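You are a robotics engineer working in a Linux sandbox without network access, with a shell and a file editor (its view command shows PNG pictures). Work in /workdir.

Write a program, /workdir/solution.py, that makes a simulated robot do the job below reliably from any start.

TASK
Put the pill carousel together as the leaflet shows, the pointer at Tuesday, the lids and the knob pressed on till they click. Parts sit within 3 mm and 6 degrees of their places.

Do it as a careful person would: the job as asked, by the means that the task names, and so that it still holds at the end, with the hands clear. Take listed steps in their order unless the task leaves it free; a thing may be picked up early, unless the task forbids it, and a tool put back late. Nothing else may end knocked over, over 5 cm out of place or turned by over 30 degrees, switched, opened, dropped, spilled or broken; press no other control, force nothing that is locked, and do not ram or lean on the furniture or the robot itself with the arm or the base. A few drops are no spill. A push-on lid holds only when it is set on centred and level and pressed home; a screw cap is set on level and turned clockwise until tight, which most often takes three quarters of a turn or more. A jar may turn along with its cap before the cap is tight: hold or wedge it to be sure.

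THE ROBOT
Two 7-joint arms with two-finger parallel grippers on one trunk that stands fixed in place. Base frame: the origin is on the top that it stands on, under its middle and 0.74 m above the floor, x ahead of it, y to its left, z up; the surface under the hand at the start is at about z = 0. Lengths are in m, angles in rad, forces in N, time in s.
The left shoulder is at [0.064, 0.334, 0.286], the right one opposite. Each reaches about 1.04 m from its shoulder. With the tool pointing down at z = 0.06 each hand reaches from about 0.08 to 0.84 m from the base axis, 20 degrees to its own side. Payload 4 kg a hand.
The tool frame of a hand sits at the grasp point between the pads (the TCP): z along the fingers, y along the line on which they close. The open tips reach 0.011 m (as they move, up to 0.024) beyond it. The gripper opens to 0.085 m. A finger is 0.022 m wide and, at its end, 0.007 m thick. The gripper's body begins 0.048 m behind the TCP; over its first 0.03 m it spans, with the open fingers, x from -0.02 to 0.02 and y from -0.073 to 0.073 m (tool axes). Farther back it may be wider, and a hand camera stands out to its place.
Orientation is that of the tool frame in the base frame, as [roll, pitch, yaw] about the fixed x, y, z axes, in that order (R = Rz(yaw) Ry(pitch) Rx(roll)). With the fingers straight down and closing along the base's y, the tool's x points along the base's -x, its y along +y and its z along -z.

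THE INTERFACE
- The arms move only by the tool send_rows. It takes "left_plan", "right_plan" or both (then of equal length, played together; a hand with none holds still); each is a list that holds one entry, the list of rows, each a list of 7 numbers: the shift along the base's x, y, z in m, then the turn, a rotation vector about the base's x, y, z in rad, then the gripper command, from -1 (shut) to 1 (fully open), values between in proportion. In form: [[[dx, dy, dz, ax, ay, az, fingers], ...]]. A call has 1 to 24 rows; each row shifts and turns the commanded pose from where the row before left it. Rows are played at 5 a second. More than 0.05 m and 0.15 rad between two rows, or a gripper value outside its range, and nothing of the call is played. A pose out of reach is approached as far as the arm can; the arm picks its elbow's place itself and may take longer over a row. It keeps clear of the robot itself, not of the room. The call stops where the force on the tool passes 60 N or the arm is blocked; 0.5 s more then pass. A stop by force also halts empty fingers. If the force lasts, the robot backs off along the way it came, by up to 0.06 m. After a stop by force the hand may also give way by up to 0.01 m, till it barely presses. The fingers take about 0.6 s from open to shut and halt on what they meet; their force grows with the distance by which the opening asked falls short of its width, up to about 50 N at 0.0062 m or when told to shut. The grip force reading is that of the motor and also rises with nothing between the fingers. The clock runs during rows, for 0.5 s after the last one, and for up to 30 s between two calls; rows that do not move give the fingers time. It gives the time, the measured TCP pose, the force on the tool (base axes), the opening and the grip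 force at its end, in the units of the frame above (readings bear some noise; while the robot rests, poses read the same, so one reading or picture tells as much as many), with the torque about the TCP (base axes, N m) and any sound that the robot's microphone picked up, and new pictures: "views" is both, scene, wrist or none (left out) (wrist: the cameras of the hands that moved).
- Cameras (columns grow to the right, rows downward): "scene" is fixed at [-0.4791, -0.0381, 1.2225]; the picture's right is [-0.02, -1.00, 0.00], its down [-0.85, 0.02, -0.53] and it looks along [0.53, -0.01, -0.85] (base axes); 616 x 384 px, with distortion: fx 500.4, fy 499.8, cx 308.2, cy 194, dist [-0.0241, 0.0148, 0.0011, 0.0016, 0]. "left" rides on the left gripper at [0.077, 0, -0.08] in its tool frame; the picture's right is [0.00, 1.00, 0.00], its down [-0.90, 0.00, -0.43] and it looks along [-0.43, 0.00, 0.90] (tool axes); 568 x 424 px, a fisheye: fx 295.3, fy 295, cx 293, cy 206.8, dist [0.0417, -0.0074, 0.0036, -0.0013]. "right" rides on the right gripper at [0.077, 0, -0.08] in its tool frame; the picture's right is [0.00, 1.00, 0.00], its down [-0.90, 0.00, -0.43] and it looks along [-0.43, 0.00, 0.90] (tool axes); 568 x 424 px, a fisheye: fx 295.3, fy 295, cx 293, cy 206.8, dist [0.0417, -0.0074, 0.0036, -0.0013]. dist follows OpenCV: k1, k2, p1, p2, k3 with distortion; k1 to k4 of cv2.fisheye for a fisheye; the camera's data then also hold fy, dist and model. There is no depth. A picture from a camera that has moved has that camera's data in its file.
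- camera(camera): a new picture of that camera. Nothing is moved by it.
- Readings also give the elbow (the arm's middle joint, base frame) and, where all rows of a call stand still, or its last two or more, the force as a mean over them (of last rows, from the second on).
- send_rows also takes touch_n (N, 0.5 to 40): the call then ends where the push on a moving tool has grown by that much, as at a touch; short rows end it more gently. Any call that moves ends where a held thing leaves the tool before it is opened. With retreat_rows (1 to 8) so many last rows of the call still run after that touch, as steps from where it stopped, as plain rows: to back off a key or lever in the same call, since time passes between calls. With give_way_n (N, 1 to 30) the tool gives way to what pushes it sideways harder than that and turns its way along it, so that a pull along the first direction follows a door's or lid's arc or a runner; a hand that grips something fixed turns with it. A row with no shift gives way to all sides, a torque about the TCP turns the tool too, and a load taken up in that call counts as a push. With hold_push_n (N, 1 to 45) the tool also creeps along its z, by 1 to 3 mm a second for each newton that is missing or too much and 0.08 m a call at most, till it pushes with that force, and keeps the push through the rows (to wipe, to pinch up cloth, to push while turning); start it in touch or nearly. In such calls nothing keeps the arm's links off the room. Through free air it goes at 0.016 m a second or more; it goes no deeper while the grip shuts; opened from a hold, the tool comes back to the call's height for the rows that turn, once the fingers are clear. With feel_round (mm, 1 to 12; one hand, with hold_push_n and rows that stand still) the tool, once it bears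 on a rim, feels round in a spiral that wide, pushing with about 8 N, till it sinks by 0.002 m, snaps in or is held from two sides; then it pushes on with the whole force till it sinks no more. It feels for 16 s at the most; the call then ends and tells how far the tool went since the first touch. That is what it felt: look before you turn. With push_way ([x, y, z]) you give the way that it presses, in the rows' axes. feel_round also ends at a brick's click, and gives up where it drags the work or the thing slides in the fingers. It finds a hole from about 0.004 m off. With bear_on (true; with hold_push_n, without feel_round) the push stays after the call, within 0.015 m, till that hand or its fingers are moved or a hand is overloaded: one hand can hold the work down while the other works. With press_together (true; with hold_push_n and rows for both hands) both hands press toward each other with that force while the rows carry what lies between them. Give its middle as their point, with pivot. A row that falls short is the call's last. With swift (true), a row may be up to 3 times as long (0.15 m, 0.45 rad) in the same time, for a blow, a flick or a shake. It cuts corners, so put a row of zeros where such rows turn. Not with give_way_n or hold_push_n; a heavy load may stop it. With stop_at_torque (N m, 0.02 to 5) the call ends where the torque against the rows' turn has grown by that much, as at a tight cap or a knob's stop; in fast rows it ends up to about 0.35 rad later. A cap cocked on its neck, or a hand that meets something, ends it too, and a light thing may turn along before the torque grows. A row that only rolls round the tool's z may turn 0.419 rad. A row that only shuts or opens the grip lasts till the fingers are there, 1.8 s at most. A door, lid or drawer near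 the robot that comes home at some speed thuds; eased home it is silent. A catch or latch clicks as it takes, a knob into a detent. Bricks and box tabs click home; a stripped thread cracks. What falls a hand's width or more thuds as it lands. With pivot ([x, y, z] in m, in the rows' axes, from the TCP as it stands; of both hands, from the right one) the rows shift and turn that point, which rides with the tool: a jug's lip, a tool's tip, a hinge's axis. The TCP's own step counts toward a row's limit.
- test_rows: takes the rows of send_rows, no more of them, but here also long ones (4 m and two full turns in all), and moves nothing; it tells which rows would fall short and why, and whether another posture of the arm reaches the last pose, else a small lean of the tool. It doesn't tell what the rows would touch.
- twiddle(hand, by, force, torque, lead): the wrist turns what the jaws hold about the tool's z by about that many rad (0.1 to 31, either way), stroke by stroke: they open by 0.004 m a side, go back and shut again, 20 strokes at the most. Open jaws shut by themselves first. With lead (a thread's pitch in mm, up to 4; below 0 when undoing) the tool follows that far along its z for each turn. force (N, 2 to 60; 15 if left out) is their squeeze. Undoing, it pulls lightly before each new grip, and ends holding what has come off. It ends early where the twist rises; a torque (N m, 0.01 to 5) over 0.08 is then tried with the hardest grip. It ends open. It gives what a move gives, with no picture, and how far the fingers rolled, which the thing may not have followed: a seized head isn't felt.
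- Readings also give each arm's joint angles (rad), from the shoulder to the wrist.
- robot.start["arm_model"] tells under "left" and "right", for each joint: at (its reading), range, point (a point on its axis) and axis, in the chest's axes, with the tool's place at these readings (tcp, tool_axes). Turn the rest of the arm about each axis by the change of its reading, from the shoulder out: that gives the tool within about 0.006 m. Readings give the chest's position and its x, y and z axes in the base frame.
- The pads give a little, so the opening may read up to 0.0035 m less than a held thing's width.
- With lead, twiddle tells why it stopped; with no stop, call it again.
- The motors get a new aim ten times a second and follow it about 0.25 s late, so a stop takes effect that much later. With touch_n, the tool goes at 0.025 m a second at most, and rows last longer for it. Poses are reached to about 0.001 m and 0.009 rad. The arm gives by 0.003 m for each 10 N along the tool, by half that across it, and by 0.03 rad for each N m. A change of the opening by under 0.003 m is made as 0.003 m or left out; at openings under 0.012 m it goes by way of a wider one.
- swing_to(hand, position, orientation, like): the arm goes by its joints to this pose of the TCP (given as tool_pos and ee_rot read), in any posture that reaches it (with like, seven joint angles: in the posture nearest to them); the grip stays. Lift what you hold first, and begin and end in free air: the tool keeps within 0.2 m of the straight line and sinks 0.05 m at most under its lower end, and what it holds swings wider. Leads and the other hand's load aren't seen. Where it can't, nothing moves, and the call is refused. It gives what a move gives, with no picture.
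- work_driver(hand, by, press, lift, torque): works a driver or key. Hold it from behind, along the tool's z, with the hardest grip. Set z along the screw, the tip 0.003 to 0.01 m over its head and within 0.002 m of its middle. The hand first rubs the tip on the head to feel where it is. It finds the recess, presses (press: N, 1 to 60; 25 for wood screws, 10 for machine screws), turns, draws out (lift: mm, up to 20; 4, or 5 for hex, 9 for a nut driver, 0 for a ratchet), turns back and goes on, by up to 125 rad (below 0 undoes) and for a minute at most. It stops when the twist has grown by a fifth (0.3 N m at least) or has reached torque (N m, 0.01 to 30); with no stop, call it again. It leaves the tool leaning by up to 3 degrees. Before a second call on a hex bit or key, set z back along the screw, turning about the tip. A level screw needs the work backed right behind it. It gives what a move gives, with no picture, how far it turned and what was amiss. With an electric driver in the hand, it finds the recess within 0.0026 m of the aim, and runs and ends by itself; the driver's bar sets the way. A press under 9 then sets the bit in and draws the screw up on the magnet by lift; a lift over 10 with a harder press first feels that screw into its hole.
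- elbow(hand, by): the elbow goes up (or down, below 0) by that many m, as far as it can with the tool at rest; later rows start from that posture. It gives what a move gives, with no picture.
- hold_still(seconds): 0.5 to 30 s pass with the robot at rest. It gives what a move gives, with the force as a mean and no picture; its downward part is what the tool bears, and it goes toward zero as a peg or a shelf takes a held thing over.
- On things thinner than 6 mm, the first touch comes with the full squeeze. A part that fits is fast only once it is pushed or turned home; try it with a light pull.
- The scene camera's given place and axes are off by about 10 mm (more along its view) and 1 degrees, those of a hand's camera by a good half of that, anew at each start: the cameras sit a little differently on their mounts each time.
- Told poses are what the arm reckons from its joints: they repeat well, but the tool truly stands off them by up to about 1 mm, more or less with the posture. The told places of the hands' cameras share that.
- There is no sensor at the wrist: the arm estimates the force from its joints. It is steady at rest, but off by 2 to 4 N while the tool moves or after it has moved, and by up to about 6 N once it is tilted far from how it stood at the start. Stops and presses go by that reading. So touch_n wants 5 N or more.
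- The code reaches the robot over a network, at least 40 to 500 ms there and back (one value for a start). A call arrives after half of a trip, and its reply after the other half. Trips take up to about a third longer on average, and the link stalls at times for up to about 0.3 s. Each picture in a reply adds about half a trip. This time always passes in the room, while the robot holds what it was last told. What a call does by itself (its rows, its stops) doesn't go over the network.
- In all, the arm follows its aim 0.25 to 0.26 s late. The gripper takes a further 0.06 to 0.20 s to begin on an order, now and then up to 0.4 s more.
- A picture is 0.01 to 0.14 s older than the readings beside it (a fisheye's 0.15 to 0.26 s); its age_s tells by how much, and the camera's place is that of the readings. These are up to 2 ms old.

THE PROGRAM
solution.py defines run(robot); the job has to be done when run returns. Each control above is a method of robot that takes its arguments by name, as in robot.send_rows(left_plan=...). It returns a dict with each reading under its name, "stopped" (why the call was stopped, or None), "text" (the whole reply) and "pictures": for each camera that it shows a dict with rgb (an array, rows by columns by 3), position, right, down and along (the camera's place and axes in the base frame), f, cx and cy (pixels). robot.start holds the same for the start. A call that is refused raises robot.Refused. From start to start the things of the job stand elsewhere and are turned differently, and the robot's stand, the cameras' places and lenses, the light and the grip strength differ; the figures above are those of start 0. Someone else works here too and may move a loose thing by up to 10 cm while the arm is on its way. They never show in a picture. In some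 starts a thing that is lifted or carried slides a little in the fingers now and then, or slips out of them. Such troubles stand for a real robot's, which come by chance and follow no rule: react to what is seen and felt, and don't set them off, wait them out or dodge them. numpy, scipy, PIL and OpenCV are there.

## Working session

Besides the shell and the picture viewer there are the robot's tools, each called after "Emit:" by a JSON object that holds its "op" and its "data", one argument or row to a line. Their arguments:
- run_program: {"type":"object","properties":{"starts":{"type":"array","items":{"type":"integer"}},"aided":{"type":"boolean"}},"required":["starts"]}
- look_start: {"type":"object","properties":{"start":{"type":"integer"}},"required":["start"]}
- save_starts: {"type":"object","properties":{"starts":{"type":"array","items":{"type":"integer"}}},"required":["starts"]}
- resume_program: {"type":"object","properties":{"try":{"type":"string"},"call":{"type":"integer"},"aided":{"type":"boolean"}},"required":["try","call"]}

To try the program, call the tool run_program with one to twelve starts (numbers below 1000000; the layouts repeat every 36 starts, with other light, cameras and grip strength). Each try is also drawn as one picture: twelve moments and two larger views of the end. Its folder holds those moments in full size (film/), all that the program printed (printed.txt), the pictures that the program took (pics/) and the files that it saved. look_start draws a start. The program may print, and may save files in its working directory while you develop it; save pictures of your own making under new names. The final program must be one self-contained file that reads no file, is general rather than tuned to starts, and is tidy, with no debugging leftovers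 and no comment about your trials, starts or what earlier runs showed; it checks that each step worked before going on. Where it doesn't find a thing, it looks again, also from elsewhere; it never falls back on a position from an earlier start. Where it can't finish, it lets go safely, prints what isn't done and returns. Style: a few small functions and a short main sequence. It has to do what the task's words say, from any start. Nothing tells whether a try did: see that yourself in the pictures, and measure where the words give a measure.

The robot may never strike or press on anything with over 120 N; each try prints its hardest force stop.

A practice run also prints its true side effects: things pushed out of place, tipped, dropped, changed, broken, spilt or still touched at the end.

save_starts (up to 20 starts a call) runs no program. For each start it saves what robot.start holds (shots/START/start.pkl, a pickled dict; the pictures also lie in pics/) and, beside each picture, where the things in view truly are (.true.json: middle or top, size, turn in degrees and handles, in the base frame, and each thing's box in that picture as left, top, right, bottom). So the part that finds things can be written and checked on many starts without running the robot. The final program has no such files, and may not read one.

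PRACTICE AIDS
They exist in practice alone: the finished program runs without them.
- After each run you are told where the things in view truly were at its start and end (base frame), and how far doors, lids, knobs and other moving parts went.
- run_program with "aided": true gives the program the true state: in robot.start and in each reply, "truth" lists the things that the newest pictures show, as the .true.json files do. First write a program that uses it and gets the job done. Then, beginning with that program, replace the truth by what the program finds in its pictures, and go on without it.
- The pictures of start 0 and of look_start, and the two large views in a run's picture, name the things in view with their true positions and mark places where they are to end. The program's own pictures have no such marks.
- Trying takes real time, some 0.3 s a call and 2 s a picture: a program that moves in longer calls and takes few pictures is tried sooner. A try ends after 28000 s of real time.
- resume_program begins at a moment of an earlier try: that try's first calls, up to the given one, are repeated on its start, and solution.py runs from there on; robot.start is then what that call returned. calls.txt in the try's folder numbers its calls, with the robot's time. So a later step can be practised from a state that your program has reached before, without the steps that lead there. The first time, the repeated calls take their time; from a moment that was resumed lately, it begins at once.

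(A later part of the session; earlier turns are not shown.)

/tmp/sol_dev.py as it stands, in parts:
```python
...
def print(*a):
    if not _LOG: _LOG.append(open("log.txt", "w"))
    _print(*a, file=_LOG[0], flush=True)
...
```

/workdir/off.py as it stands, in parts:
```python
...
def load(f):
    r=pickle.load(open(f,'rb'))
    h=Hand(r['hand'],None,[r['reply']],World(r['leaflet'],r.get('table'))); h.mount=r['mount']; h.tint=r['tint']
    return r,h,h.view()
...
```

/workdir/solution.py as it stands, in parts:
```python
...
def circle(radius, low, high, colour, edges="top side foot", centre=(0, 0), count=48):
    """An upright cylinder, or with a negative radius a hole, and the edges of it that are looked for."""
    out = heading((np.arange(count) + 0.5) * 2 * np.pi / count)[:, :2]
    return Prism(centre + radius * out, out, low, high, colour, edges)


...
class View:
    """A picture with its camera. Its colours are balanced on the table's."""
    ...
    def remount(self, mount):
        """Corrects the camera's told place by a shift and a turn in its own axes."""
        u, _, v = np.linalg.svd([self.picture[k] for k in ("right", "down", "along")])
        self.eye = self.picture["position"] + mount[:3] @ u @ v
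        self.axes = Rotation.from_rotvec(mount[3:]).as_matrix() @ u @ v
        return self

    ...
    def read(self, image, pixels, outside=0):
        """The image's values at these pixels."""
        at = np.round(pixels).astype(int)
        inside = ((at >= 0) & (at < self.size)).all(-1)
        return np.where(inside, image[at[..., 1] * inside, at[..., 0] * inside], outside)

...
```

Emit:
{"op": "run_program", "data": {
  "starts": [124,125,126,127,128,129,130,131,132,133,134,135]
}}

```text
start 124: the program ran to its end; ended at 692 s after 487 calls; force stops 0; side effects: none; picture: runs/031_start124/film.png
truly, at the start (base frame, m): carousel base middle [0.266, 0.029, 0.04], turned -88.0 degrees; red pill pot middle [0.458, 0.008, 0.021], turned 62.0 degrees; orange pill pot middle [0.442, 0.25, 0.021], turned 135.0 degrees; yellow pill pot middle [0.498, 0.388, 0.021], turned -24.0 degrees; green pill pot middle [0.307, 0.38, 0.021], turned 53.0 degrees; blue pill pot middle [0.388, 0.185, 0.021], turned 0.0 degrees; purple pill pot middle [0.134, 0.198, 0.021], turned -75.0 degrees; pink pill pot middle [0.381, 0.475, 0.021], turned 102.0 degrees; grey column middle [0.309, 0.181, 0.023], turned 21.0 degrees; black pointer middle [0.491, -0.309, 0.005], turned 65.0 degrees; red lid middle [0.166, -0.246, 0.006], turned -73.0 degrees; orange lid middle [0.436, -0.096, 0.006], turned -56.0 degrees; yellow lid middle [0.273, -0.172, 0.006], turned -85.0 degrees; green lid middle [0.334, -0.324, 0.006], turned 15.0 degrees; blue lid middle [0.173, -0.123, 0.006], turned -96.0 degrees; purple lid middle [0.359, -0.199, 0.006], turned -159.0 degrees
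truly, at the end (base frame, m): carousel base middle [0.266, 0.029, 0.04], turned -88.0 degrees; red pill pot middle [0.283, -0.035, 0.037], turned -42.0 degrees; orange pill pot middle [0.227, -0.024, 0.037], turned 75.0 degrees; yellow pill pot middle [0.2, 0.027, 0.037], turned -100.0 degrees; green pill pot middle [0.223, 0.079, 0.037], turned -23.0 degrees; blue pill pot middle [0.278, 0.094, 0.037], turned 15.0 degrees; purple pill pot middle [0.324, 0.06, 0.037], turned -106.0 degrees; pink pill pot middle [0.327, 0.003, 0.037], turned 12.0 degrees; grey column middle [0.266, 0.03, 0.039], turned 23.0 degrees; black pointer middle [0.25, 0.029, 0.067], turned -87.0 degrees; red lid middle [0.283, -0.035, 0.056], turned 17.0 degrees; orange lid middle [0.227, -0.024, 0.056], turned 34.0 degrees; yellow lid middle [0.2, 0.027, 0.056], turned -11.0 degrees; green lid middle [0.223, 0.079, 0.056], turned 120.0 degrees; blue lid middle [0.278, 0.094, 0.056], turned -6.0 degrees; purple lid middle [0.324, 0.06, 0.056], turned -133.0 degrees
green pot: it has to be taken another way

start 125: the program ran to its end; ended at 679 s after 525 calls; force stops 0; side effects: none; picture: runs/031_start125/film.png
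truly, at the start (base frame, m): carousel base middle [0.302, 0.143, 0.04], turned -179.0 degrees; red pill pot middle [0.253, 0.455, 0.021], turned 78.0 degrees; orange pill pot middle [0.501, 0.417, 0.021], turned -150.0 degrees; yellow pill pot middle [0.357, 0.375, 0.021], turned -8.0 degrees; green pill pot middle [0.28, 0.343, 0.021], turned 134.0 degrees; blue pill pot middle [0.433, 0.295, 0.021], turned 8.0 degrees; purple pill pot middle [0.171, 0.407, 0.021], turned 82.0 degrees; pink pill pot middle [0.442, 0.605, 0.021], turned -8.0 degrees; grey column middle [0.436, 0.541, 0.023], turned -18.0 degrees; black pointer middle [0.442, -0.207, 0.005], turned 14.0 degrees; red lid middle [0.104, -0.03, 0.006], turned 43.0 degrees; orange lid middle [0.431, -0.027, 0.006], turned -31.0 degrees; yellow lid middle [0.35, -0.043, 0.006], turned -38.0 degrees; green lid middle [0.406, -0.324, 0.006], turned 0.0 degrees; blue lid middle [0.2, -0.069, 0.006], turned -5.0 degrees; purple lid middle [0.339, -0.167, 0.006], turned -74.0 degrees
truly, at the end (base frame, m): carousel base middle [0.302, 0.143, 0.04], turned -179.0 degrees; red pill pot middle [0.238, 0.127, 0.037], turned 66.0 degrees; orange pill pot middle [0.25, 0.183, 0.037], turned -165.0 degrees; yellow pill pot middle [0.302, 0.209, 0.037], turned -37.0 degrees; green pill pot middle [0.354, 0.185, 0.037], turned 120.0 degrees; blue pill pot middle [0.367, 0.129, 0.037], turned -52.0 degrees; purple pill pot middle [0.332, 0.083, 0.037], turned 6.0 degrees; pink pill pot middle [0.274, 0.083, 0.037], turned -94.0 degrees; grey column middle [0.302, 0.143, 0.039], turned -80.0 degrees; black pointer middle [0.302, 0.159, 0.067], turned -180.0 degrees; red lid middle [0.238, 0.127, 0.056], turned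 -17.0 degrees; orange lid middle [0.25, 0.183, 0.056], turned 59.0 degrees; yellow lid middle [0.302, 0.209, 0.056], turned -23.0 degrees; green lid middle [0.354, 0.185, 0.056], turned 60.0 degrees; blue lid middle [0.367, 0.129, 0.056], turned 85.0 degrees; purple lid middle [0.332, 0.084, 0.057], turned 2.0 degrees
black pointer: the right hand did not get there: stopped in row 4 (right hand): the held thing left the tool; the commanded pose is now the measured one

start 126: the program ran to its end; ended at 846 s after 526 calls; force stops 0; side effects: none; picture: runs/031_start126/film.png
truly, at the start (base frame, m): carousel base middle [0.263, -0.086, 0.04], turned -93.0 degrees; red pill pot middle [0.281, 0.175, 0.021], turned 113.0 degrees; orange pill pot middle [0.264, 0.101, 0.021], turned 165.0 degrees; yellow pill pot middle [0.234, 0.272, 0.021], turned -64.0 degrees; green pill pot middle [0.381, 0.357, 0.021], turned -34.0 degrees; blue pill pot middle [0.469, 0.048, 0.021], turned -128.0 degrees; purple pill pot middle [0.147, 0.117, 0.021], turned -178.0 degrees; pink pill pot middle [0.309, 0.291, 0.021], turned -71.0 degrees; grey column middle [0.412, 0.026, 0.023], turned -4.0 degrees; black pointer middle [0.483, -0.363, 0.005], turned -56.0 degrees; red lid middle [0.047, -0.225, 0.006], turned 122.0 degrees; orange lid middle [0.43, -0.211, 0.006], turned -157.0 degrees; yellow lid middle [0.277, -0.261, 0.006], turned 136.0 degrees; green lid middle [0.344, -0.468, 0.006], turned 14.0 degrees; blue lid middle [0.158, -0.262, 0.006], turned -12.0 degrees; purple lid middle [0.358, -0.248, 0.006], turned -110.0 degrees
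truly, at the end (base frame, m): carousel base middle [0.264, -0.085, 0.04], turned -94.0 degrees; red pill pot middle [0.274, -0.151, 0.037], turned 83.0 degrees; orange pill pot middle [0.22, -0.134, 0.037], turned 135.0 degrees; yellow pill pot middle [0.198, -0.08, 0.037], turned -34.0 degrees; green pill pot middle [0.225, -0.031, 0.037], turned -114.0 degrees; blue pill pot middle [0.283, -0.022, 0.037], turned -128.0 degrees; purple pill pot middle [0.325, -0.06, 0.037], turned -179.0 degrees; pink pill pot middle [0.321, -0.117, 0.037], turned -162.0 degrees; grey column middle [0.264, -0.085, 0.039], turned -4.0 degrees; black pointer middle [0.248, -0.084, 0.067], turned -93.0 degrees; red lid middle [0.274, -0.151, 0.056], turned 152.0 degrees; orange lid middle [0.22, -0.134, 0.056], turned -142.0 degrees; yellow lid middle [0.198, -0.08, 0.056], turned 45.0 degrees; green lid middle [0.225, -0.031, 0.056], turned 134.0 degrees; blue lid middle [0.283, -0.022, 0.056], turned 47.0 degrees; purple lid middle [0.325, -0.06, 0.056], turned -18.0 degrees

start 127: the program ran to its end; ended at 739 s after 487 calls; force stops 0; side effects: none; picture: runs/031_start127/film.png
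truly, at the start (base frame, m): carousel base middle [0.3, 0.02, 0.04], turned -90.0 degrees; red pill pot middle [0.205, 0.402, 0.021], turned -137.0 degrees; orange pill pot middle [0.304, 0.208, 0.021], turned 22.0 degrees; yellow pill pot middle [0.365, 0.392, 0.021], turned 148.0 degrees; green pill pot middle [0.372, 0.476, 0.021], turned -59.0 degrees; blue pill pot middle [0.38, 0.237, 0.021], turned 146.0 degrees; purple pill pot middle [0.215, 0.246, 0.021], turned -127.0 degrees; pink pill pot middle [0.068, 0.178, 0.021], turned -174.0 degrees; grey column middle [0.186, 0.323, 0.023], turned -105.0 degrees; black pointer middle [0.491, -0.27, 0.005], turned -162.0 degrees; red lid middle [0.092, -0.234, 0.006], turned 85.0 degrees; orange lid middle [0.412, -0.19, 0.006], turned 23.0 degrees; yellow lid middle [0.322, -0.137, 0.006], turned -91.0 degrees; green lid middle [0.453, -0.388, 0.006], turned -76.0 degrees; blue lid middle [0.186, -0.188, 0.006], turned 67.0 degrees; purple lid middle [0.316, -0.232, 0.006], turned 50.0 degrees
truly, at the end (base frame, m): carousel base middle [0.301, 0.02, 0.04], turned -90.0 degrees; red pill pot middle [0.315, -0.044, 0.037], turned -167.0 degrees; orange pill pot middle [0.26, -0.031, 0.037], turned 8.0 degrees; yellow pill pot middle [0.235, 0.019, 0.037], turned 74.0 degrees; green pill pot middle [0.259, 0.072, 0.037], turned -119.0 degrees; blue pill pot middle [0.316, 0.084, 0.037], turned 86.0 degrees; purple pill pot middle [0.36, 0.048, 0.037], turned 173.0 degrees; pink pill pot middle [0.36, -0.009, 0.037], turned 171.0 degrees; grey column middle [0.3, 0.02, 0.039], turned -120.0 degrees; black pointer middle [0.285, 0.02, 0.067], turned -90.0 degrees; red lid middle [0.315, -0.044, 0.056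], turned 41.0 degrees; orange lid middle [0.26, -0.031, 0.056], turned 99.0 degrees; yellow lid middle [0.235, 0.019, 0.056], turned 15.0 degrees; green lid middle [0.259, 0.072, 0.056], turned 44.0 degrees; blue lid middle [0.316, 0.084, 0.056], turned 21.0 degrees; purple lid middle [0.36, 0.048, 0.056], turned 108.0 degrees

start 128: the program ran to its end; ended at 776 s after 565 calls; force stops 0; side effects: none; picture: runs/031_start128/film.png
truly, at the start (base frame, m): carousel base middle [0.286, 0.164, 0.04], turned -10.0 degrees; red pill pot middle [0.559, 0.479, 0.021], turned -119.0 degrees; orange pill pot middle [0.122, 0.446, 0.021], turned 112.0 degrees; yellow pill pot middle [0.201, 0.364, 0.021], turned 132.0 degrees; green pill pot middle [0.356, 0.378, 0.021], turned -132.0 degrees; blue pill pot middle [0.458, 0.518, 0.021], turned 129.0 degrees; purple pill pot middle [0.379, 0.448, 0.021], turned -9.0 degrees; pink pill pot middle [0.285, 0.398, 0.021], turned 88.0 degrees; grey column middle [0.435, 0.347, 0.023], turned -52.0 degrees; black pointer middle [0.497, -0.3, 0.005], turned -44.0 degrees; red lid middle [0.256, -0.183, 0.006], turned 1.0 degrees; orange lid middle [0.445, -0.01, 0.006], turned 27.0 degrees; yellow lid middle [0.287, -0.072, 0.006], turned -80.0 degrees; green lid middle [0.425, -0.188, 0.006], turned 161.0 degrees; blue lid middle [0.088, -0.044, 0.006], turned -93.0 degrees; purple lid middle [0.366, -0.072, 0.006], turned -71.0 degrees
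truly, at the end (base frame, m): carousel base middle [0.286, 0.164, 0.04], turned -10.0 degrees; red pill pot middle [0.352, 0.167, 0.037], turned 165.0 degrees; orange pill pot middle [0.33, 0.115, 0.037], turned 22.0 degrees; yellow pill pot middle [0.275, 0.099, 0.037], turned 102.0 degrees; green pill pot middle [0.228, 0.132, 0.037], turned -177.0 degrees; blue pill pot middle [0.225, 0.189, 0.037], turned 115.0 degrees; purple pill pot middle [0.268, 0.227, 0.037], turned -53.0 degrees; pink pill pot middle [0.324, 0.217, 0.037], turned 73.0 degrees; grey column middle [0.286, 0.163, 0.039], turned -98.0 degrees; black pointer middle [0.284, 0.148, 0.067], turned -8.0 degrees; red lid middle [0.352, 0.167, 0.056], turned 45.0 degrees; orange lid middle [0.33, 0.115, 0.056], turned -14.0 degrees; yellow lid middle [0.275, 0.099, 0.056], turned -20.0 degrees; green lid middle [0.228, 0.132, 0.056], turned -154.0 degrees; blue lid middle [0.225, 0.189, 0.056], turned -138.0 degrees; purple lid middle [0.268, 0.227, 0.056], turned 3.0 degrees
blue pot: the left hand did not get there: stopped in row 4 (left hand): the held thing left the tool; the commanded pose is now the measured one

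start 129: the program ran to its end; ended at 828 s after 506 calls; force stops 0; side effects: none; picture: runs/031_start129/film.png
truly, at the start (base frame, m): carousel base middle [0.3, 0.02, 0.04], turned -90.0 degrees; red pill pot middle [0.2, 0.197, 0.021], turned -20.0 degrees; orange pill pot middle [0.458, -0.017, 0.021], turned 49.0 degrees; yellow pill pot middle [0.423, 0.456, 0.021], turned -177.0 degrees; green pill pot middle [0.149, 0.279, 0.021], turned 83.0 degrees; blue pill pot middle [0.267, 0.297, 0.021], turned -149.0 degrees; purple pill pot middle [0.318, 0.213, 0.021], turned 155.0 degrees; pink pill pot middle [0.223, 0.407, 0.021], turned -176.0 degrees; grey column middle [0.409, 0.3, 0.023], turned -141.0 degrees; black pointer middle [0.512, -0.235, 0.005], turned -113.0 degrees; red lid middle [0.041, -0.204, 0.006], turned 127.0 degrees; orange lid middle [0.276, -0.225, 0.006], turned -68.0 degrees; yellow lid middle [0.31, -0.146, 0.006], turned 40.0 degrees; green lid middle [0.399, -0.335, 0.006], turned -177.0 degrees; blue lid middle [0.158, -0.192, 0.006], turned -156.0 degrees; purple lid middle [0.404, -0.224, 0.006], turned -52.0 degrees
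truly, at the end (base frame, m): carousel base middle [0.3, 0.02, 0.04], turned -90.0 degrees; red pill pot middle [0.315, -0.045, 0.037], turned -50.0 degrees; orange pill pot middle [0.259, -0.033, 0.037], turned 64.0 degrees; yellow pill pot middle [0.234, 0.019, 0.037], turned 109.0 degrees; green pill pot middle [0.259, 0.071, 0.037], turned 69.0 degrees; blue pill pot middle [0.315, 0.084, 0.037], turned -128.0 degrees; purple pill pot middle [0.36, 0.048, 0.037], turned 139.0 degrees; pink pill pot middle [0.36, -0.009, 0.037], turned 50.0 degrees; grey column middle [0.3, 0.019, 0.039], turned 174.0 degrees; black pointer middle [0.284, 0.019, 0.067], turned -88.0 degrees; red lid middle [0.315, -0.045, 0.056], turned -128.0 degrees; orange lid middle [0.259, -0.033, 0.056], turned -67.0 degrees; yellow lid middle [0.234, 0.019, 0.056], turned 116.0 degrees; green lid middle [0.259, 0.071, 0.056], turned -72.0 degrees; blue lid middle [0.315, 0.084, 0.056], turned -39.0 degrees; purple lid middle [0.36, 0.048, 0.056], turned 23.0 degrees

start 130: the program ran to its end; ended at 782 s after 521 calls; force stops 0; side effects: none; picture: runs/031_start130/film.png
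truly, at the start (base frame, m): carousel base middle [0.3, -0.08, 0.04], turned -90.0 degrees; red pill pot middle [0.445, 0.27, 0.021], turned -42.0 degrees; orange pill pot middle [0.489, 0.187, 0.021], turned -96.0 degrees; yellow pill pot middle [0.119, 0.091, 0.021], turned 171.0 degrees; green pill pot middle [0.272, 0.192, 0.021], turned 42.0 degrees; blue pill pot middle [0.447, -0.021, 0.021], turned -143.0 degrees; purple pill pot middle [0.15, -0.036, 0.021], turned -61.0 degrees; pink pill pot middle [0.293, 0.399, 0.021], turned -79.0 degrees; grey column middle [0.417, 0.115, 0.023], turned -7.0 degrees; black pointer middle [0.474, -0.445, 0.005], turned 96.0 degrees; red lid middle [0.23, -0.353, 0.006], turned -93.0 degrees; orange lid middle [0.438, -0.256, 0.006], turned -107.0 degrees; yellow lid middle [0.309, -0.277, 0.006], turned -49.0 degrees; green lid middle [0.294, -0.439, 0.006], turned -171.0 degrees; blue lid middle [0.113, -0.202, 0.006], turned 34.0 degrees; purple lid middle [0.363, -0.395, 0.006], turned -20.0 degrees
truly, at the end (base frame, m): carousel base middle [0.3, -0.08, 0.04], turned -90.0 degrees; red pill pot middle [0.315, -0.144, 0.037], turned -58.0 degrees; orange pill pot middle [0.259, -0.132, 0.037], turned 149.0 degrees; yellow pill pot middle [0.235, -0.079, 0.037], turned 111.0 degrees; green pill pot middle [0.259, -0.027, 0.037], turned -3.0 degrees; blue pill pot middle [0.315, -0.015, 0.037], turned 172.0 degrees; purple pill pot middle [0.36, -0.052, 0.037], turned -31.0 degrees; pink pill pot middle [0.36, -0.108, 0.037], turned 160.0 degrees; grey column middle [0.3, -0.079, 0.039], turned -7.0 degrees; black pointer middle [0.284, -0.08, 0.067], turned -90.0 degrees; red lid middle [0.315, -0.144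, 0.056], turned -63.0 degrees; orange lid middle [0.259, -0.132, 0.056], turned -48.0 degrees; yellow lid middle [0.235, -0.079, 0.056], turned -4.0 degrees; green lid middle [0.259, -0.027, 0.056], turned -108.0 degrees; blue lid middle [0.315, -0.015, 0.056], turned 168.0 degrees; purple lid middle [0.36, -0.052, 0.056], turned 71.0 degrees
green pot: the fingers missed it
green lid: it has to be taken another way

start 131: the program ran to its end; ended at 734 s after 518 calls; force stops 0; side effects: none; picture: runs/031_start131/film.png
truly, at the start (base frame, m): carousel base middle [0.19, 0.051, 0.04], turned 0.0 degrees; red pill pot middle [0.348, 0.427, 0.021], turned -98.0 degrees; orange pill pot middle [0.418, 0.331, 0.021], turned 5.0 degrees; yellow pill pot middle [0.53, 0.434, 0.021], turned -132.0 degrees; green pill pot middle [0.232, 0.285, 0.021], turned 75.0 degrees; blue pill pot middle [0.444, 0.23, 0.021], turned 26.0 degrees; purple pill pot middle [0.423, 0.432, 0.021], turned 144.0 degrees; pink pill pot middle [0.189, 0.388, 0.021], turned -89.0 degrees; grey column middle [0.241, 0.212, 0.023], turned 98.0 degrees; black pointer middle [0.493, -0.303, 0.005], turned -143.0 degrees; red lid middle [0.13, -0.218, 0.006], turned 14.0 degrees; orange lid middle [0.42, -0.241, 0.006], turned -88.0 degrees; yellow lid middle [0.348, -0.164, 0.006], turned -137.0 degrees; green lid middle [0.376, -0.359, 0.006], turned -42.0 degrees; blue lid middle [0.141, -0.106, 0.006], turned 150.0 degrees; purple lid middle [0.221, -0.237, 0.006], turned -110.0 degrees
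truly, at the end (base frame, m): carousel base middle [0.19, 0.05, 0.04], turned 0.0 degrees; red pill pot middle [0.254, 0.065, 0.037], turned 104.0 degrees; orange pill pot middle [0.242, 0.01, 0.037], turned -70.0 degrees; yellow pill pot middle [0.19, -0.015, 0.037], turned 153.0 degrees; green pill pot middle [0.138, 0.01, 0.037], turned 90.0 degrees; blue pill pot middle [0.126, 0.065, 0.037], turned 73.0 degrees; purple pill pot middle [0.162, 0.11, 0.037], turned -36.0 degrees; pink pill pot middle [0.219, 0.11, 0.037], turned -74.0 degrees; grey column middle [0.19, 0.051, 0.039], turned 99.0 degrees; black pointer middle [0.19, 0.035, 0.067], turned 1.0 degrees; red lid middle [0.254, 0.065, 0.056], turned -16.0 degrees; orange lid middle [0.242, 0.01, 0.056], turned -94.0 degrees; yellow lid middle [0.19, -0.015, 0.056], turned -76.0 degrees; green lid middle [0.138, 0.01, 0.056], turned 171.0 degrees; blue lid middle [0.126, 0.065, 0.056], turned 165.0 degrees; purple lid middle [0.162, 0.11, 0.056], turned 9.0 degrees
pink pot: the fingers missed it

start 132: the program ran to its end; ended at 721 s after 496 calls; force stops 0; side effects: none; picture: runs/031_start132/film.png
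truly, at the start (base frame, m): carousel base middle [0.187, 0.135, 0.04], turned 7.0 degrees; red pill pot middle [0.361, 0.071, 0.021], turned 49.0 degrees; orange pill pot middle [0.432, 0.073, 0.021], turned 114.0 degrees; yellow pill pot middle [0.404, 0.571, 0.021], turned 60.0 degrees; green pill pot middle [0.331, 0.345, 0.021], turned -125.0 degrees; blue pill pot middle [0.245, 0.304, 0.021], turned 96.0 degrees; purple pill pot middle [0.408, 0.415, 0.021], turned -27.0 degrees; pink pill pot middle [0.452, 0.214, 0.021], turned 143.0 degrees; grey column middle [0.412, 0.356, 0.023], turned 60.0 degrees; black pointer middle [0.484, -0.272, 0.005], turned -74.0 degrees; red lid middle [0.306, -0.137, 0.006], turned -88.0 degrees; orange lid middle [0.446, -0.012, 0.006], turned -22.0 degrees; yellow lid middle [0.37, -0.034, 0.006], turned -126.0 degrees; green lid middle [0.362, -0.229, 0.006], turned 113.0 degrees; blue lid middle [0.096, -0.04, 0.006], turned 151.0 degrees; purple lid middle [0.433, -0.122, 0.006], turned 117.0 degrees
truly, at the end (base frame, m): carousel base middle [0.187, 0.135, 0.04], turned 7.0 degrees; red pill pot middle [0.249, 0.158, 0.037], turned 48.0 degrees; orange pill pot middle [0.243, 0.1, 0.037], turned 84.0 degrees; yellow pill pot middle [0.195, 0.07, 0.037], turned -1.0 degrees; green pill pot middle [0.141, 0.088, 0.037], turned 159.0 degrees; blue pill pot middle [0.121, 0.142, 0.037], turned 171.0 degrees; purple pill pot middle [0.151, 0.191, 0.037], turned -56.0 degrees; pink pill pot middle [0.208, 0.197, 0.037], turned -157.0 degrees; grey column middle [0.187, 0.135, 0.039], turned -29.0 degrees; black pointer middle [0.189, 0.119, 0.067], turned 7.0 degrees; red lid middle [0.249, 0.158, 0.056], turned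 -59.0 degrees; orange lid middle [0.243, 0.1, 0.056], turned -82.0 degrees; yellow lid middle [0.195, 0.07, 0.056], turned -36.0 degrees; green lid middle [0.141, 0.088, 0.056], turned -143.0 degrees; blue lid middle [0.121, 0.142, 0.056], turned 151.0 degrees; purple lid middle [0.151, 0.191, 0.056], turned 177.0 degrees

start 133: the program ran to its end; ended at 674 s after 501 calls; force stops 0; side effects: none; picture: runs/031_start133/film.png
truly, at the start (base frame, m): carousel base middle [0.332, 0.014, 0.04], turned 7.0 degrees; red pill pot middle [0.434, 0.273, 0.021], turned -25.0 degrees; orange pill pot middle [0.27, 0.247, 0.021], turned 84.0 degrees; yellow pill pot middle [0.255, 0.475, 0.021], turned -4.0 degrees; green pill pot middle [0.439, 0.456, 0.021], turned 121.0 degrees; blue pill pot middle [0.047, 0.14, 0.021], turned -61.0 degrees; purple pill pot middle [0.135, 0.15, 0.021], turned -150.0 degrees; pink pill pot middle [0.195, 0.362, 0.021], turned 74.0 degrees; grey column middle [0.456, 0.179, 0.023], turned -130.0 degrees; black pointer middle [0.452, -0.276, 0.005], turned 63.0 degrees; red lid middle [0.155, -0.229, 0.006], turned 112.0 degrees; orange lid middle [0.454, -0.154, 0.006], turned -28.0 degrees; yellow lid middle [0.325, -0.17, 0.006], turned -88.0 degrees; green lid middle [0.26, -0.301, 0.006], turned 86.0 degrees; blue lid middle [0.225, -0.156, 0.006], turned -2.0 degrees; purple lid middle [0.36, -0.268, 0.006], turned 36.0 degrees
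truly, at the end (base frame, m): carousel base middle [0.332, 0.013, 0.04], turned 7.0 degrees; red pill pot middle [0.394, 0.036, 0.037], turned -55.0 degrees; orange pill pot middle [0.388, -0.021, 0.037], turned -5.0 degrees; yellow pill pot middle [0.34, -0.052, 0.037], turned 161.0 degrees; green pill pot middle [0.285, -0.034, 0.037], turned 45.0 degrees; blue pill pot middle [0.266, 0.021, 0.037], turned -1.0 degrees; purple pill pot middle [0.297, 0.069, 0.037], turned -165.0 degrees; pink pill pot middle [0.354, 0.076, 0.037], turned 74.0 degrees; grey column middle [0.332, 0.013, 0.039], turned 172.0 degrees; black pointer middle [0.333, -0.003, 0.067], turned 6.0 degrees; red lid middle [0.394, 0.036, 0.056], turned 127.0 degrees; orange lid middle [0.388, -0.021, 0.056], turned -13.0 degrees; yellow lid middle [0.34, -0.052, 0.056], turned -134.0 degrees; green lid middle [0.285, -0.034, 0.056], turned 177.0 degrees; blue lid middle [0.266, 0.021, 0.056], turned 13.0 degrees; purple lid middle [0.297, 0.069, 0.056], turned 81.0 degrees
grey column: it is not where it was

start 134: the program ran to its end; ended at 690 s after 491 calls; force stops 0; side effects: none; picture: runs/031_start134/film.png
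truly, at the start (base frame, m): carousel base middle [0.266, -0.01, 0.04], turned 94.0 degrees; red pill pot middle [0.377, 0.314, 0.021], turned -165.0 degrees; orange pill pot middle [0.153, 0.373, 0.021], turned -160.0 degrees; yellow pill pot middle [0.251, 0.162, 0.021], turned -122.0 degrees; green pill pot middle [0.244, 0.256, 0.021], turned 132.0 degrees; blue pill pot middle [0.493, 0.368, 0.021], turned -67.0 degrees; purple pill pot middle [0.422, 0.245, 0.021], turned -108.0 degrees; pink pill pot middle [0.39, 0.409, 0.021], turned -173.0 degrees; grey column middle [0.156, 0.226, 0.023], turned 60.0 degrees; black pointer middle [0.452, -0.335, 0.005], turned 161.0 degrees; red lid middle [0.175, -0.195, 0.006], turned -77.0 degrees; orange lid middle [0.35, -0.186, 0.006], turned -104.0 degrees; yellow lid middle [0.245, -0.193, 0.006], turned -81.0 degrees; green lid middle [0.384, -0.354, 0.006], turned 89.0 degrees; blue lid middle [0.072, -0.214, 0.006], turned -22.0 degrees; purple lid middle [0.331, -0.29, 0.006], turned 0.0 degrees
truly, at the end (base frame, m): carousel base middle [0.188, 0.022, 0.04], turned 95.0 degrees; red pill pot middle [0.168, 0.084, 0.037], turned 150.0 degrees; orange pill pot middle [0.225, 0.077, 0.037], turned -164.0 degrees; yellow pill pot middle [0.254, 0.027, 0.037], turned 178.0 degrees; green pill pot middle [0.233, -0.026, 0.037], turned 162.0 degrees; blue pill pot middle [0.18, -0.044, 0.037], turned -172.0 degrees; purple pill pot middle [0.132, -0.012, 0.037], turned -153.0 degrees; pink pill pot middle [0.127, 0.045, 0.037], turned 53.0 degrees; grey column middle [0.188, 0.022, 0.039], turned 47.0 degrees; black pointer middle [0.204, 0.023, 0.067], turned 95.0 degrees; red lid middle [0.168, 0.084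, 0.056], turned -17.0 degrees; orange lid middle [0.225, 0.077, 0.056], turned -44.0 degrees; yellow lid middle [0.254, 0.027, 0.056], turned -36.0 degrees; green lid middle [0.233, -0.026, 0.056], turned 149.0 degrees; blue lid middle [0.18, -0.044, 0.056], turned -37.0 degrees; purple lid middle [0.132, -0.012, 0.056], turned 135.0 degrees

start 135: the program ran to its end; ended at 712 s after 502 calls; force stops 0; side effects: none; picture: runs/031_start135/film.png
truly, at the start (base frame, m): carousel base middle [0.285, 0.016, 0.04], turned -100.0 degrees; red pill pot middle [0.411, 0.244, 0.021], turned 115.0 degrees; orange pill pot middle [0.466, -0.018, 0.021], turned -65.0 degrees; yellow pill pot middle [0.21, 0.368, 0.021], turned 173.0 degrees; green pill pot middle [0.329, 0.411, 0.021], turned 83.0 degrees; blue pill pot middle [0.188, 0.213, 0.021], turned -108.0 degrees; purple pill pot middle [0.268, 0.193, 0.021], turned -156.0 degrees; pink pill pot middle [0.491, 0.302, 0.021], turned 152.0 degrees; grey column middle [0.134, 0.315, 0.023], turned -92.0 degrees; black pointer middle [0.45, -0.215, 0.005], turned -78.0 degrees; red lid middle [0.269, -0.239, 0.006], turned -102.0 degrees; orange lid middle [0.464, -0.1, 0.006], turned 72.0 degrees; yellow lid middle [0.275, -0.167, 0.006], turned -61.0 degrees; green lid middle [0.454, -0.322, 0.006], turned 150.0 degrees; blue lid middle [0.09, -0.198, 0.006], turned -103.0 degrees; purple lid middle [0.355, -0.205, 0.006], turned -84.0 degrees
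truly, at the end (base frame, m): carousel base middle [0.285, 0.016, 0.04], turned -100.0 degrees; red pill pot middle [0.289, -0.05, 0.037], turned 41.0 degrees; orange pill pot middle [0.236, -0.027, 0.037], turned 25.0 degrees; yellow pill pot middle [0.221, 0.027, 0.037], turned 143.0 degrees; green pill pot middle [0.253, 0.074, 0.037], turned 8.0 degrees; blue pill pot middle [0.311, 0.078, 0.037], turned -138.0 degrees; purple pill pot middle [0.348, 0.035, 0.037], turned 99.0 degrees; pink pill pot middle [0.339, -0.022, 0.037], turned 92.0 degrees; grey column middle [0.285, 0.016, 0.039], turned -167.0 degrees; black pointer middle [0.27, 0.019, 0.067], turned -98.0 degrees; red lid middle [0.289, -0.05, 0.056], turned -102.0 degrees; orange lid middle [0.236, -0.027, 0.056], turned 148.0 degrees; yellow lid middle [0.221, 0.027, 0.056], turned 30.0 degrees; green lid middle [0.253, 0.074, 0.056], turned -105.0 degrees; blue lid middle [0.311, 0.078, 0.056], turned -118.0 degrees; purple lid middle [0.348, 0.035, 0.056], turned -38.0 degrees
grey column: it is not where it was
```

```bash
cd /workdir && cmp solution.py final_v2.py && echo same && python3 chk.py v/end031.png runs/031_start1* ; python3 chk3.py 031 "{124:(.266,.029,-88,-87),125:(.302,.143,-179,-180),126:(.264,-.085,-94,-93),127:(.301,.02,-90,-90),128:(.286,.164,-10,-8),129:(.3,.02,-90,-88),130:(.3,-.08,-90,-90),131:(.19,.05,0,1),132:(.187,.135,7,7),133:(.332,.013,7,6),134:(.188,.022,95,95),135:(.285,.016,-100,-98)}"; ls runs | tail -15; cat chk.py; cat chk3.py
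```

```text
same
124 pointer +1 deg | ref fit 0.95 | white knob off 0.3 mm (1.00) | pink lid off 0.5 mm (1.00)
125 pointer -1 deg | ref fit 0.91 | white knob off 0.2 mm (1.00) | pink lid off 0.8 mm (1.00)
126 pointer +1 deg | ref fit 0.95 | white knob off 0.4 mm (1.00) | pink lid off 0.2 mm (1.00)
127 pointer +0 deg | ref fit 0.92 | white knob off 0.3 mm (1.00) | pink lid off 0.6 mm (1.00)
128 pointer +2 deg | ref fit 0.93 | white knob off 0.0 mm (1.00) | pink lid off 0.7 mm (1.00)
129 pointer +2 deg | ref fit 0.96 | white knob off 0.5 mm (1.00) | pink lid off 0.3 mm (1.00)
130 pointer +0 deg | ref fit 0.97 | white knob off 0.3 mm (0.96) | pink lid off 0.4 mm (1.00)
131 pointer +1 deg | ref fit 0.93 | white knob off 0.2 mm (1.00) | pink lid off 0.2 mm (1.00)
132 pointer +0 deg | ref fit 0.91 | white knob off 0.3 mm (1.00) | pink lid off 0.6 mm (1.00)
133 pointer -1 deg | ref fit 0.90 | white knob off 0.3 mm (1.00) | pink lid off 0.5 mm (1.00)
134 pointer +0 deg | ref fit 0.83 | white knob off 0.4 mm (1.00) | pink lid off 0.3 mm (1.00)
135 pointer +2 deg | ref fit 0.93 | white knob off 0.2 mm (0.96) | pink lid off 0.4 mm (1.00)
029_start122
029_start123
030_start120
031_start124
031_start125
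031_start126
031_start127
031_start128
031_start129
031_start130
031_start131
031_start132
031_start133
031_start134
031_start135
import sys,glob,json,cv2,numpy as np,re
exec(open('/workdir/final_v1.py').read())
tiles=[]
for d in sys.argv[2:]:
    f=sorted(glob.glob(d+'/pics/*_[lr]*.png'),key=lambda f:int(f.split('/')[-1].split('_')[0]))[-1]
    im=cv2.imread(f); j=json.load(open(f[:-3]+'json'))
    c=im[70:360,140:430] if 0 else None
    pic={k:(np.array(v) if isinstance(v,list) else v) for k,v in j.items()}; pic['rgb']=im[...,::-1]
    v=View(pic); w=World(); w.fitted=list(STEPS)
    cx,cy=int(pic["cx"]),int(pic["cy"])-55
    t=cv2.resize(im[cy-110:cy+110,cx-110:cx+110],(300,300),interpolation=cv2.INTER_CUBIC)
    t=np.uint8(np.clip(t*(170/np.percentile(t,90)),0,255))
    cv2.putText(t,d.split('start')[1],(5,25),0,.8,(0,0,255),2); tiles.append(t)
while len(tiles)%4: tiles.append(tiles[0]*0)
cv2.imwrite(sys.argv[1],np.vstack([np.hstack(tiles[i:i+4]) for i in range(0,len(tiles),4)]))
import sys,glob,json,cv2,numpy as np
exec(open('/workdir/final_v1.py').read())
RUN=sys.argv[1]; BASE=eval(sys.argv[2])
def view(f,tint=None):
    j=json.load(open(f[:-3]+'json')); pic={k:(np.array(v) if isinstance(v,list) else v) for k,v in j.items()}; pic['rgb']=cv2.imread(f)[...,::-1].copy(); return View(pic,tint)
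for s,(bx,by,yaw,py) in BASE.items():
    fs=sorted(glob.glob(f'runs/{RUN}_start{s}/pics/*_[lr]*.png'),key=lambda f:int(f.split('/')[-1].split('_')[0]))
    v=view(fs[-1]); w=World(); w.fitted=list(STEPS); w.base=np.array([bx,by,np.radians(yaw-90)])
    shape=base_shape([p for p in STEPS if p!=('lid','pink')])
    m,share=fit(lambda x:[(copy.copy(v).remount(x),shape,spin(w.base[2]),np.r_[w.base[:2],0])],np.zeros(6),np.array([.005]*3+[.01]*3),w.carousel_solids(),(16,8,4,2.5))
    v.remount(m); out=f'{s} pointer {py-yaw:+d} deg | ref fit {share:.2f}'
    for part in (('knob','white'),('lid','pink')):
        k=KINDS[part[0]]; sh=[circle(k.radius,0,k.height,part[1],'top')]; seat=w.seat_of(*part)
        x,sh_=fit(lambda x:[(v,sh,np.eye(3),seat+x*(1,1,0))],np.zeros(3),np.array([.004]*3),(),(8,4,2.5))
        out+=f' | {part[1]} {part[0]} off {1000*np.hypot(*x[:2]):.1f} mm ({sh_:.2f})'
    print(out)
```

View /workdir/v/end031.png

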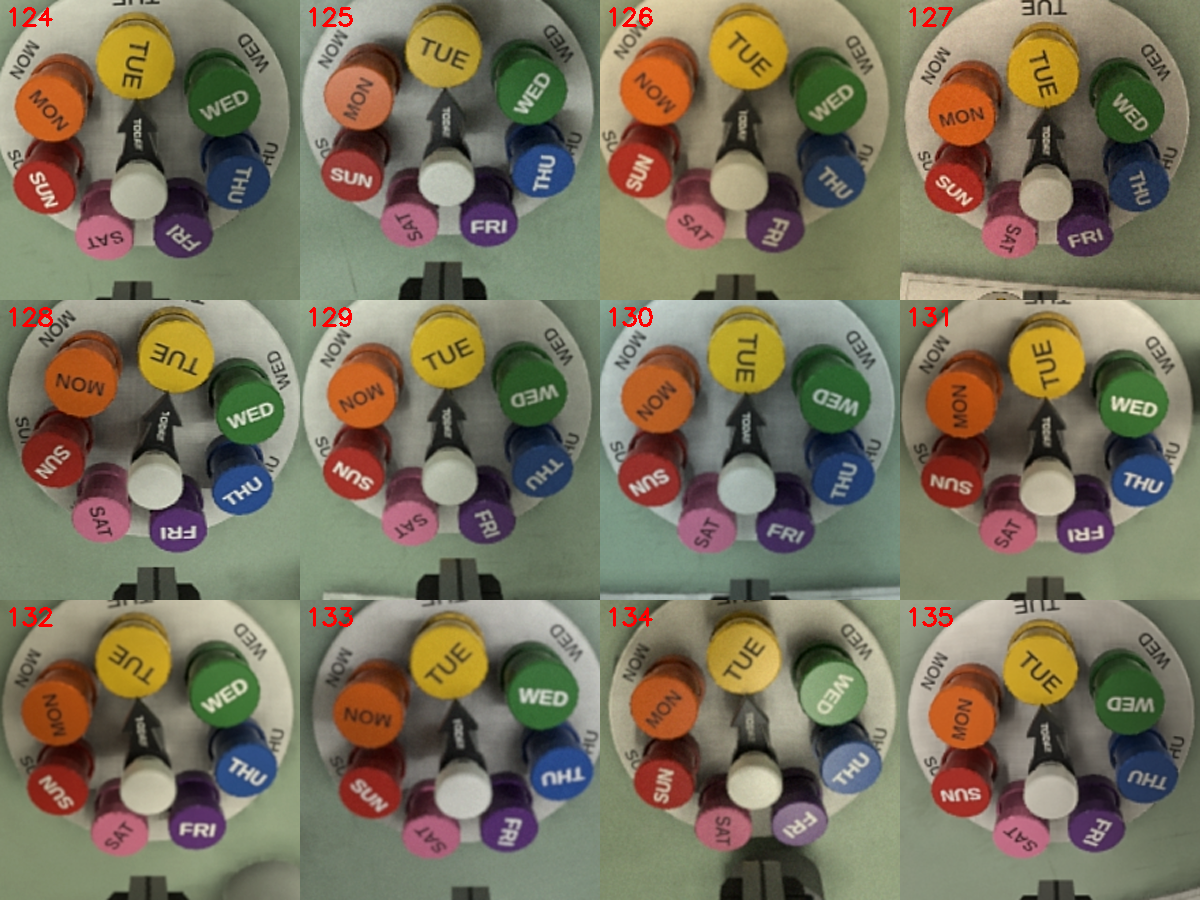

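```bash
cd /workdir && for d in runs/031_start1*; do echo "== $d"; cat $d/printed.txt | head -20; done; ls runs/031_start134; grep -n "open(\|truth\|pickle\|json" solution.py | head
```

```text
== runs/031_start124
green pot: it has to be taken another way
== runs/031_start125
black pointer: the right hand did not get there: stopped in row 4 (right hand): the held thing left the tool; the commanded pose is now the measured one
== runs/031_start126
== runs/031_start127
== runs/031_start128
blue pot: the left hand did not get there: stopped in row 4 (left hand): the held thing left the tool; the commanded pose is now the measured one
== runs/031_start129
== runs/031_start130
green pot: the fingers missed it
green lid: it has to be taken another way
== runs/031_start131
pink pot: the fingers missed it
== runs/031_start132
== runs/031_start133
grey column: it is not where it was
== runs/031_start134
== runs/031_start135
grey column: it is not where it was
calls.txt
film
film.png
pics
printed.txt
solution.py
```

View /workdir/runs/031_start134/film.png

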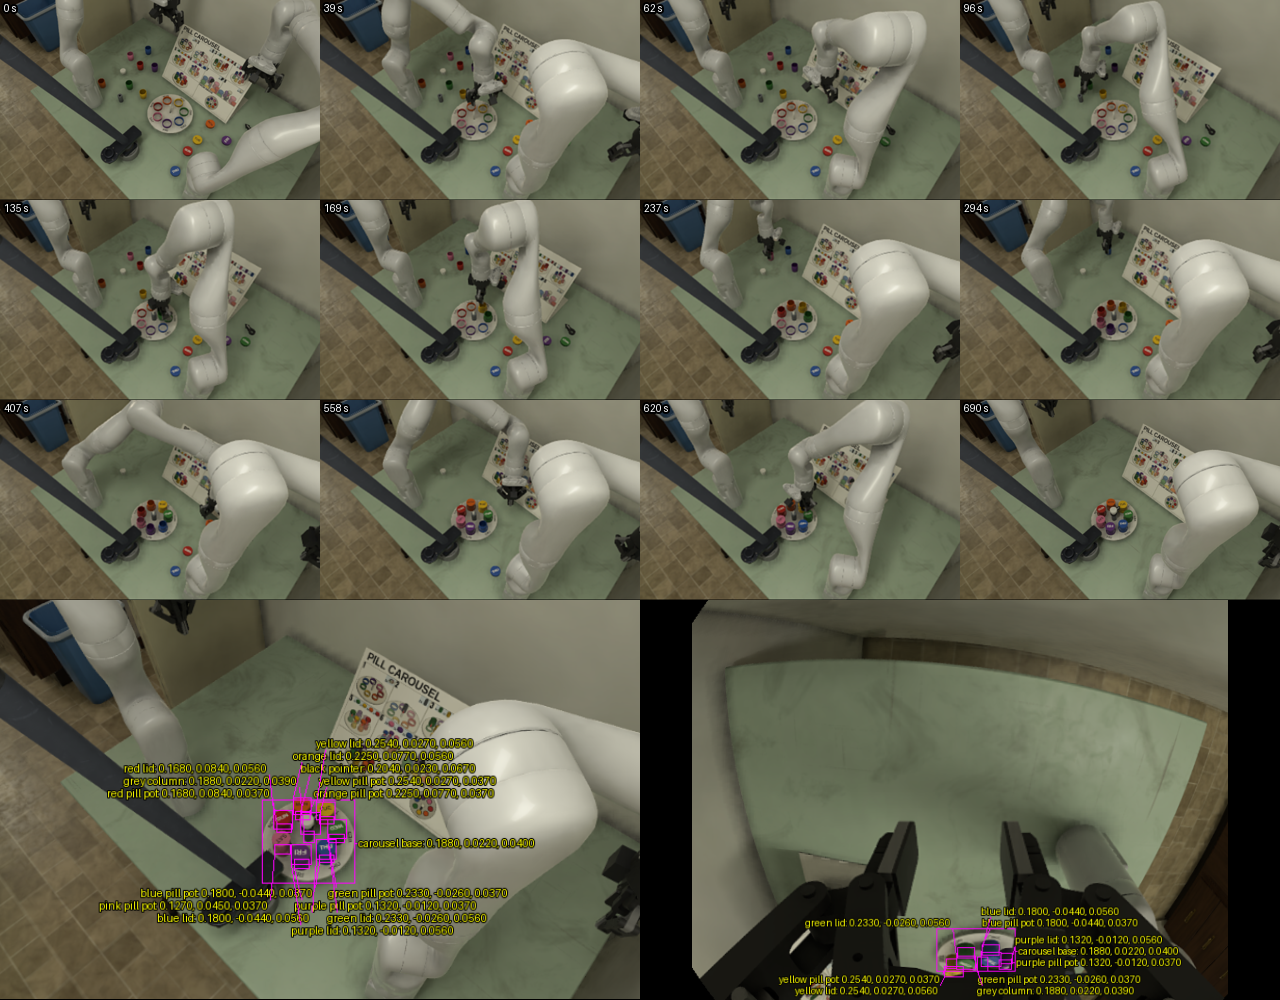

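```bash
cd /workdir && head -40 runs/031_start134/calls.txt | cut -c1-220; ls runs/031_start134/pics | grep png | head -30; ls runs/031_start134/film
```

```text
1 3.9 s elbow
2 4.0 s test_rows
3 6.4 s send_rows
4 8.8 s send_rows
5 10.3 s elbow
6 10.4 s test_rows
7 11.9 s send_rows
8 12.9 s send_rows
9 13.4 s test_rows
10 15.6 s send_rows
11 17.3 s send_rows
12 19.0 s elbow
13 19.2 s test_rows
14 21.9 s send_rows
15 22.9 s send_rows
16 23.2 s test_rows
17 26.0 s send_rows
18 27.0 s send_rows
19 27.3 s test_rows
20 30.5 s send_rows
21 31.5 s send_rows
22 33.3 s elbow
23 33.4 s test_rows
24 38.8 s send_rows
25 41.6 s send_rows
26 42.7 s send_rows
27 43.3 s test_rows
28 45.5 s send_rows
29 47.4 s send_rows
30 48.4 s send_rows
31 48.7 s test_rows
32 51.4 s send_rows
33 53.2 s send_rows
34 53.5 s test_rows
35 56.6 s send_rows
36 56.7 s test_rows
37 58.7 s send_rows
38 60.3 s send_rows
39 62.1 s send_rows
40 63.1 s send_rows
000_left.png
000_right.png
000_scene.png
010_left.png
013_left.png
018_left.png
022_left.png
026_left.png
032_left.png
037_left.png
041_left.png
051_right.png
055_right.png
058_right.png
062_right.png
067_right.png
074_right.png
080_right.png
089_right.png
100_right.png
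105_right.png
114_right.png
123_right.png
126_right.png
134_right.png
146_right.png
149_right.png
158_right.png
166_right.png
174_left.png
00_0s.png
01_39s.png
02_62s.png
03_96s.png
04_135s.png
05_169s.png
06_237s.png
07_294s.png
08_407s.png
09_558s.png
10_620s.png
11_690s.png
```

```bash
cd /workdir && python3 - <<'E'
import json,cv2,numpy as np
t=[]
for n in ['000_left','010_left','013_left','018_left','022_left','026_left']:
    j=json.load(open(f'runs/031_start134/pics/{n}.json'))
    print(n,np.round(j['position'],3))
    im=cv2.imread(f'runs/031_start134/pics/{n}.png'); im=cv2.resize(im,(426,318))
    exec(open('solution.py').read())
    pic={k:(np.array(v) if isinstance(v,list) else v) for k,v in j.items()}; pic['rgb']=cv2.imread(f'runs/031_start134/pics/{n}.png')[...,::-1].copy()
    v=View(pic)
    try:
        a=np.linspace(0,6.28,60); P=np.c_[.188+.1*np.cos(a),.022+.1*np.sin(a),0*a+.01]
        fn=[m for m in dir(v) if 'pix' in m or 'proj' in m][0]
        uv=getattr(v,fn)(P); uv=uv[0] if isinstance(uv,tuple) else uv
        for p in np.asarray(uv)*.75: cv2.circle(im,(int(p[0]),int(p[1])),1,(0,0,255),-1)
    except Exception as e: print(e)
    cv2.putText(im,n,(5,20),0,.6,(0,255,255),2); t.append(im)
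cv2.imwrite('v/b134.png',np.vstack([np.hstack(t[:3]),np.hstack(t[3:])]))
E
```

```text
000_left [0.355 0.157 0.418]
010_left [0.299 0.029 0.39 ]
013_left [ 0.228 -0.05   0.27 ]
018_left [ 0.212 -0.075  0.205]
022_left [0.241 0.026 0.205]
026_left [0.253 0.057 0.27 ]
```

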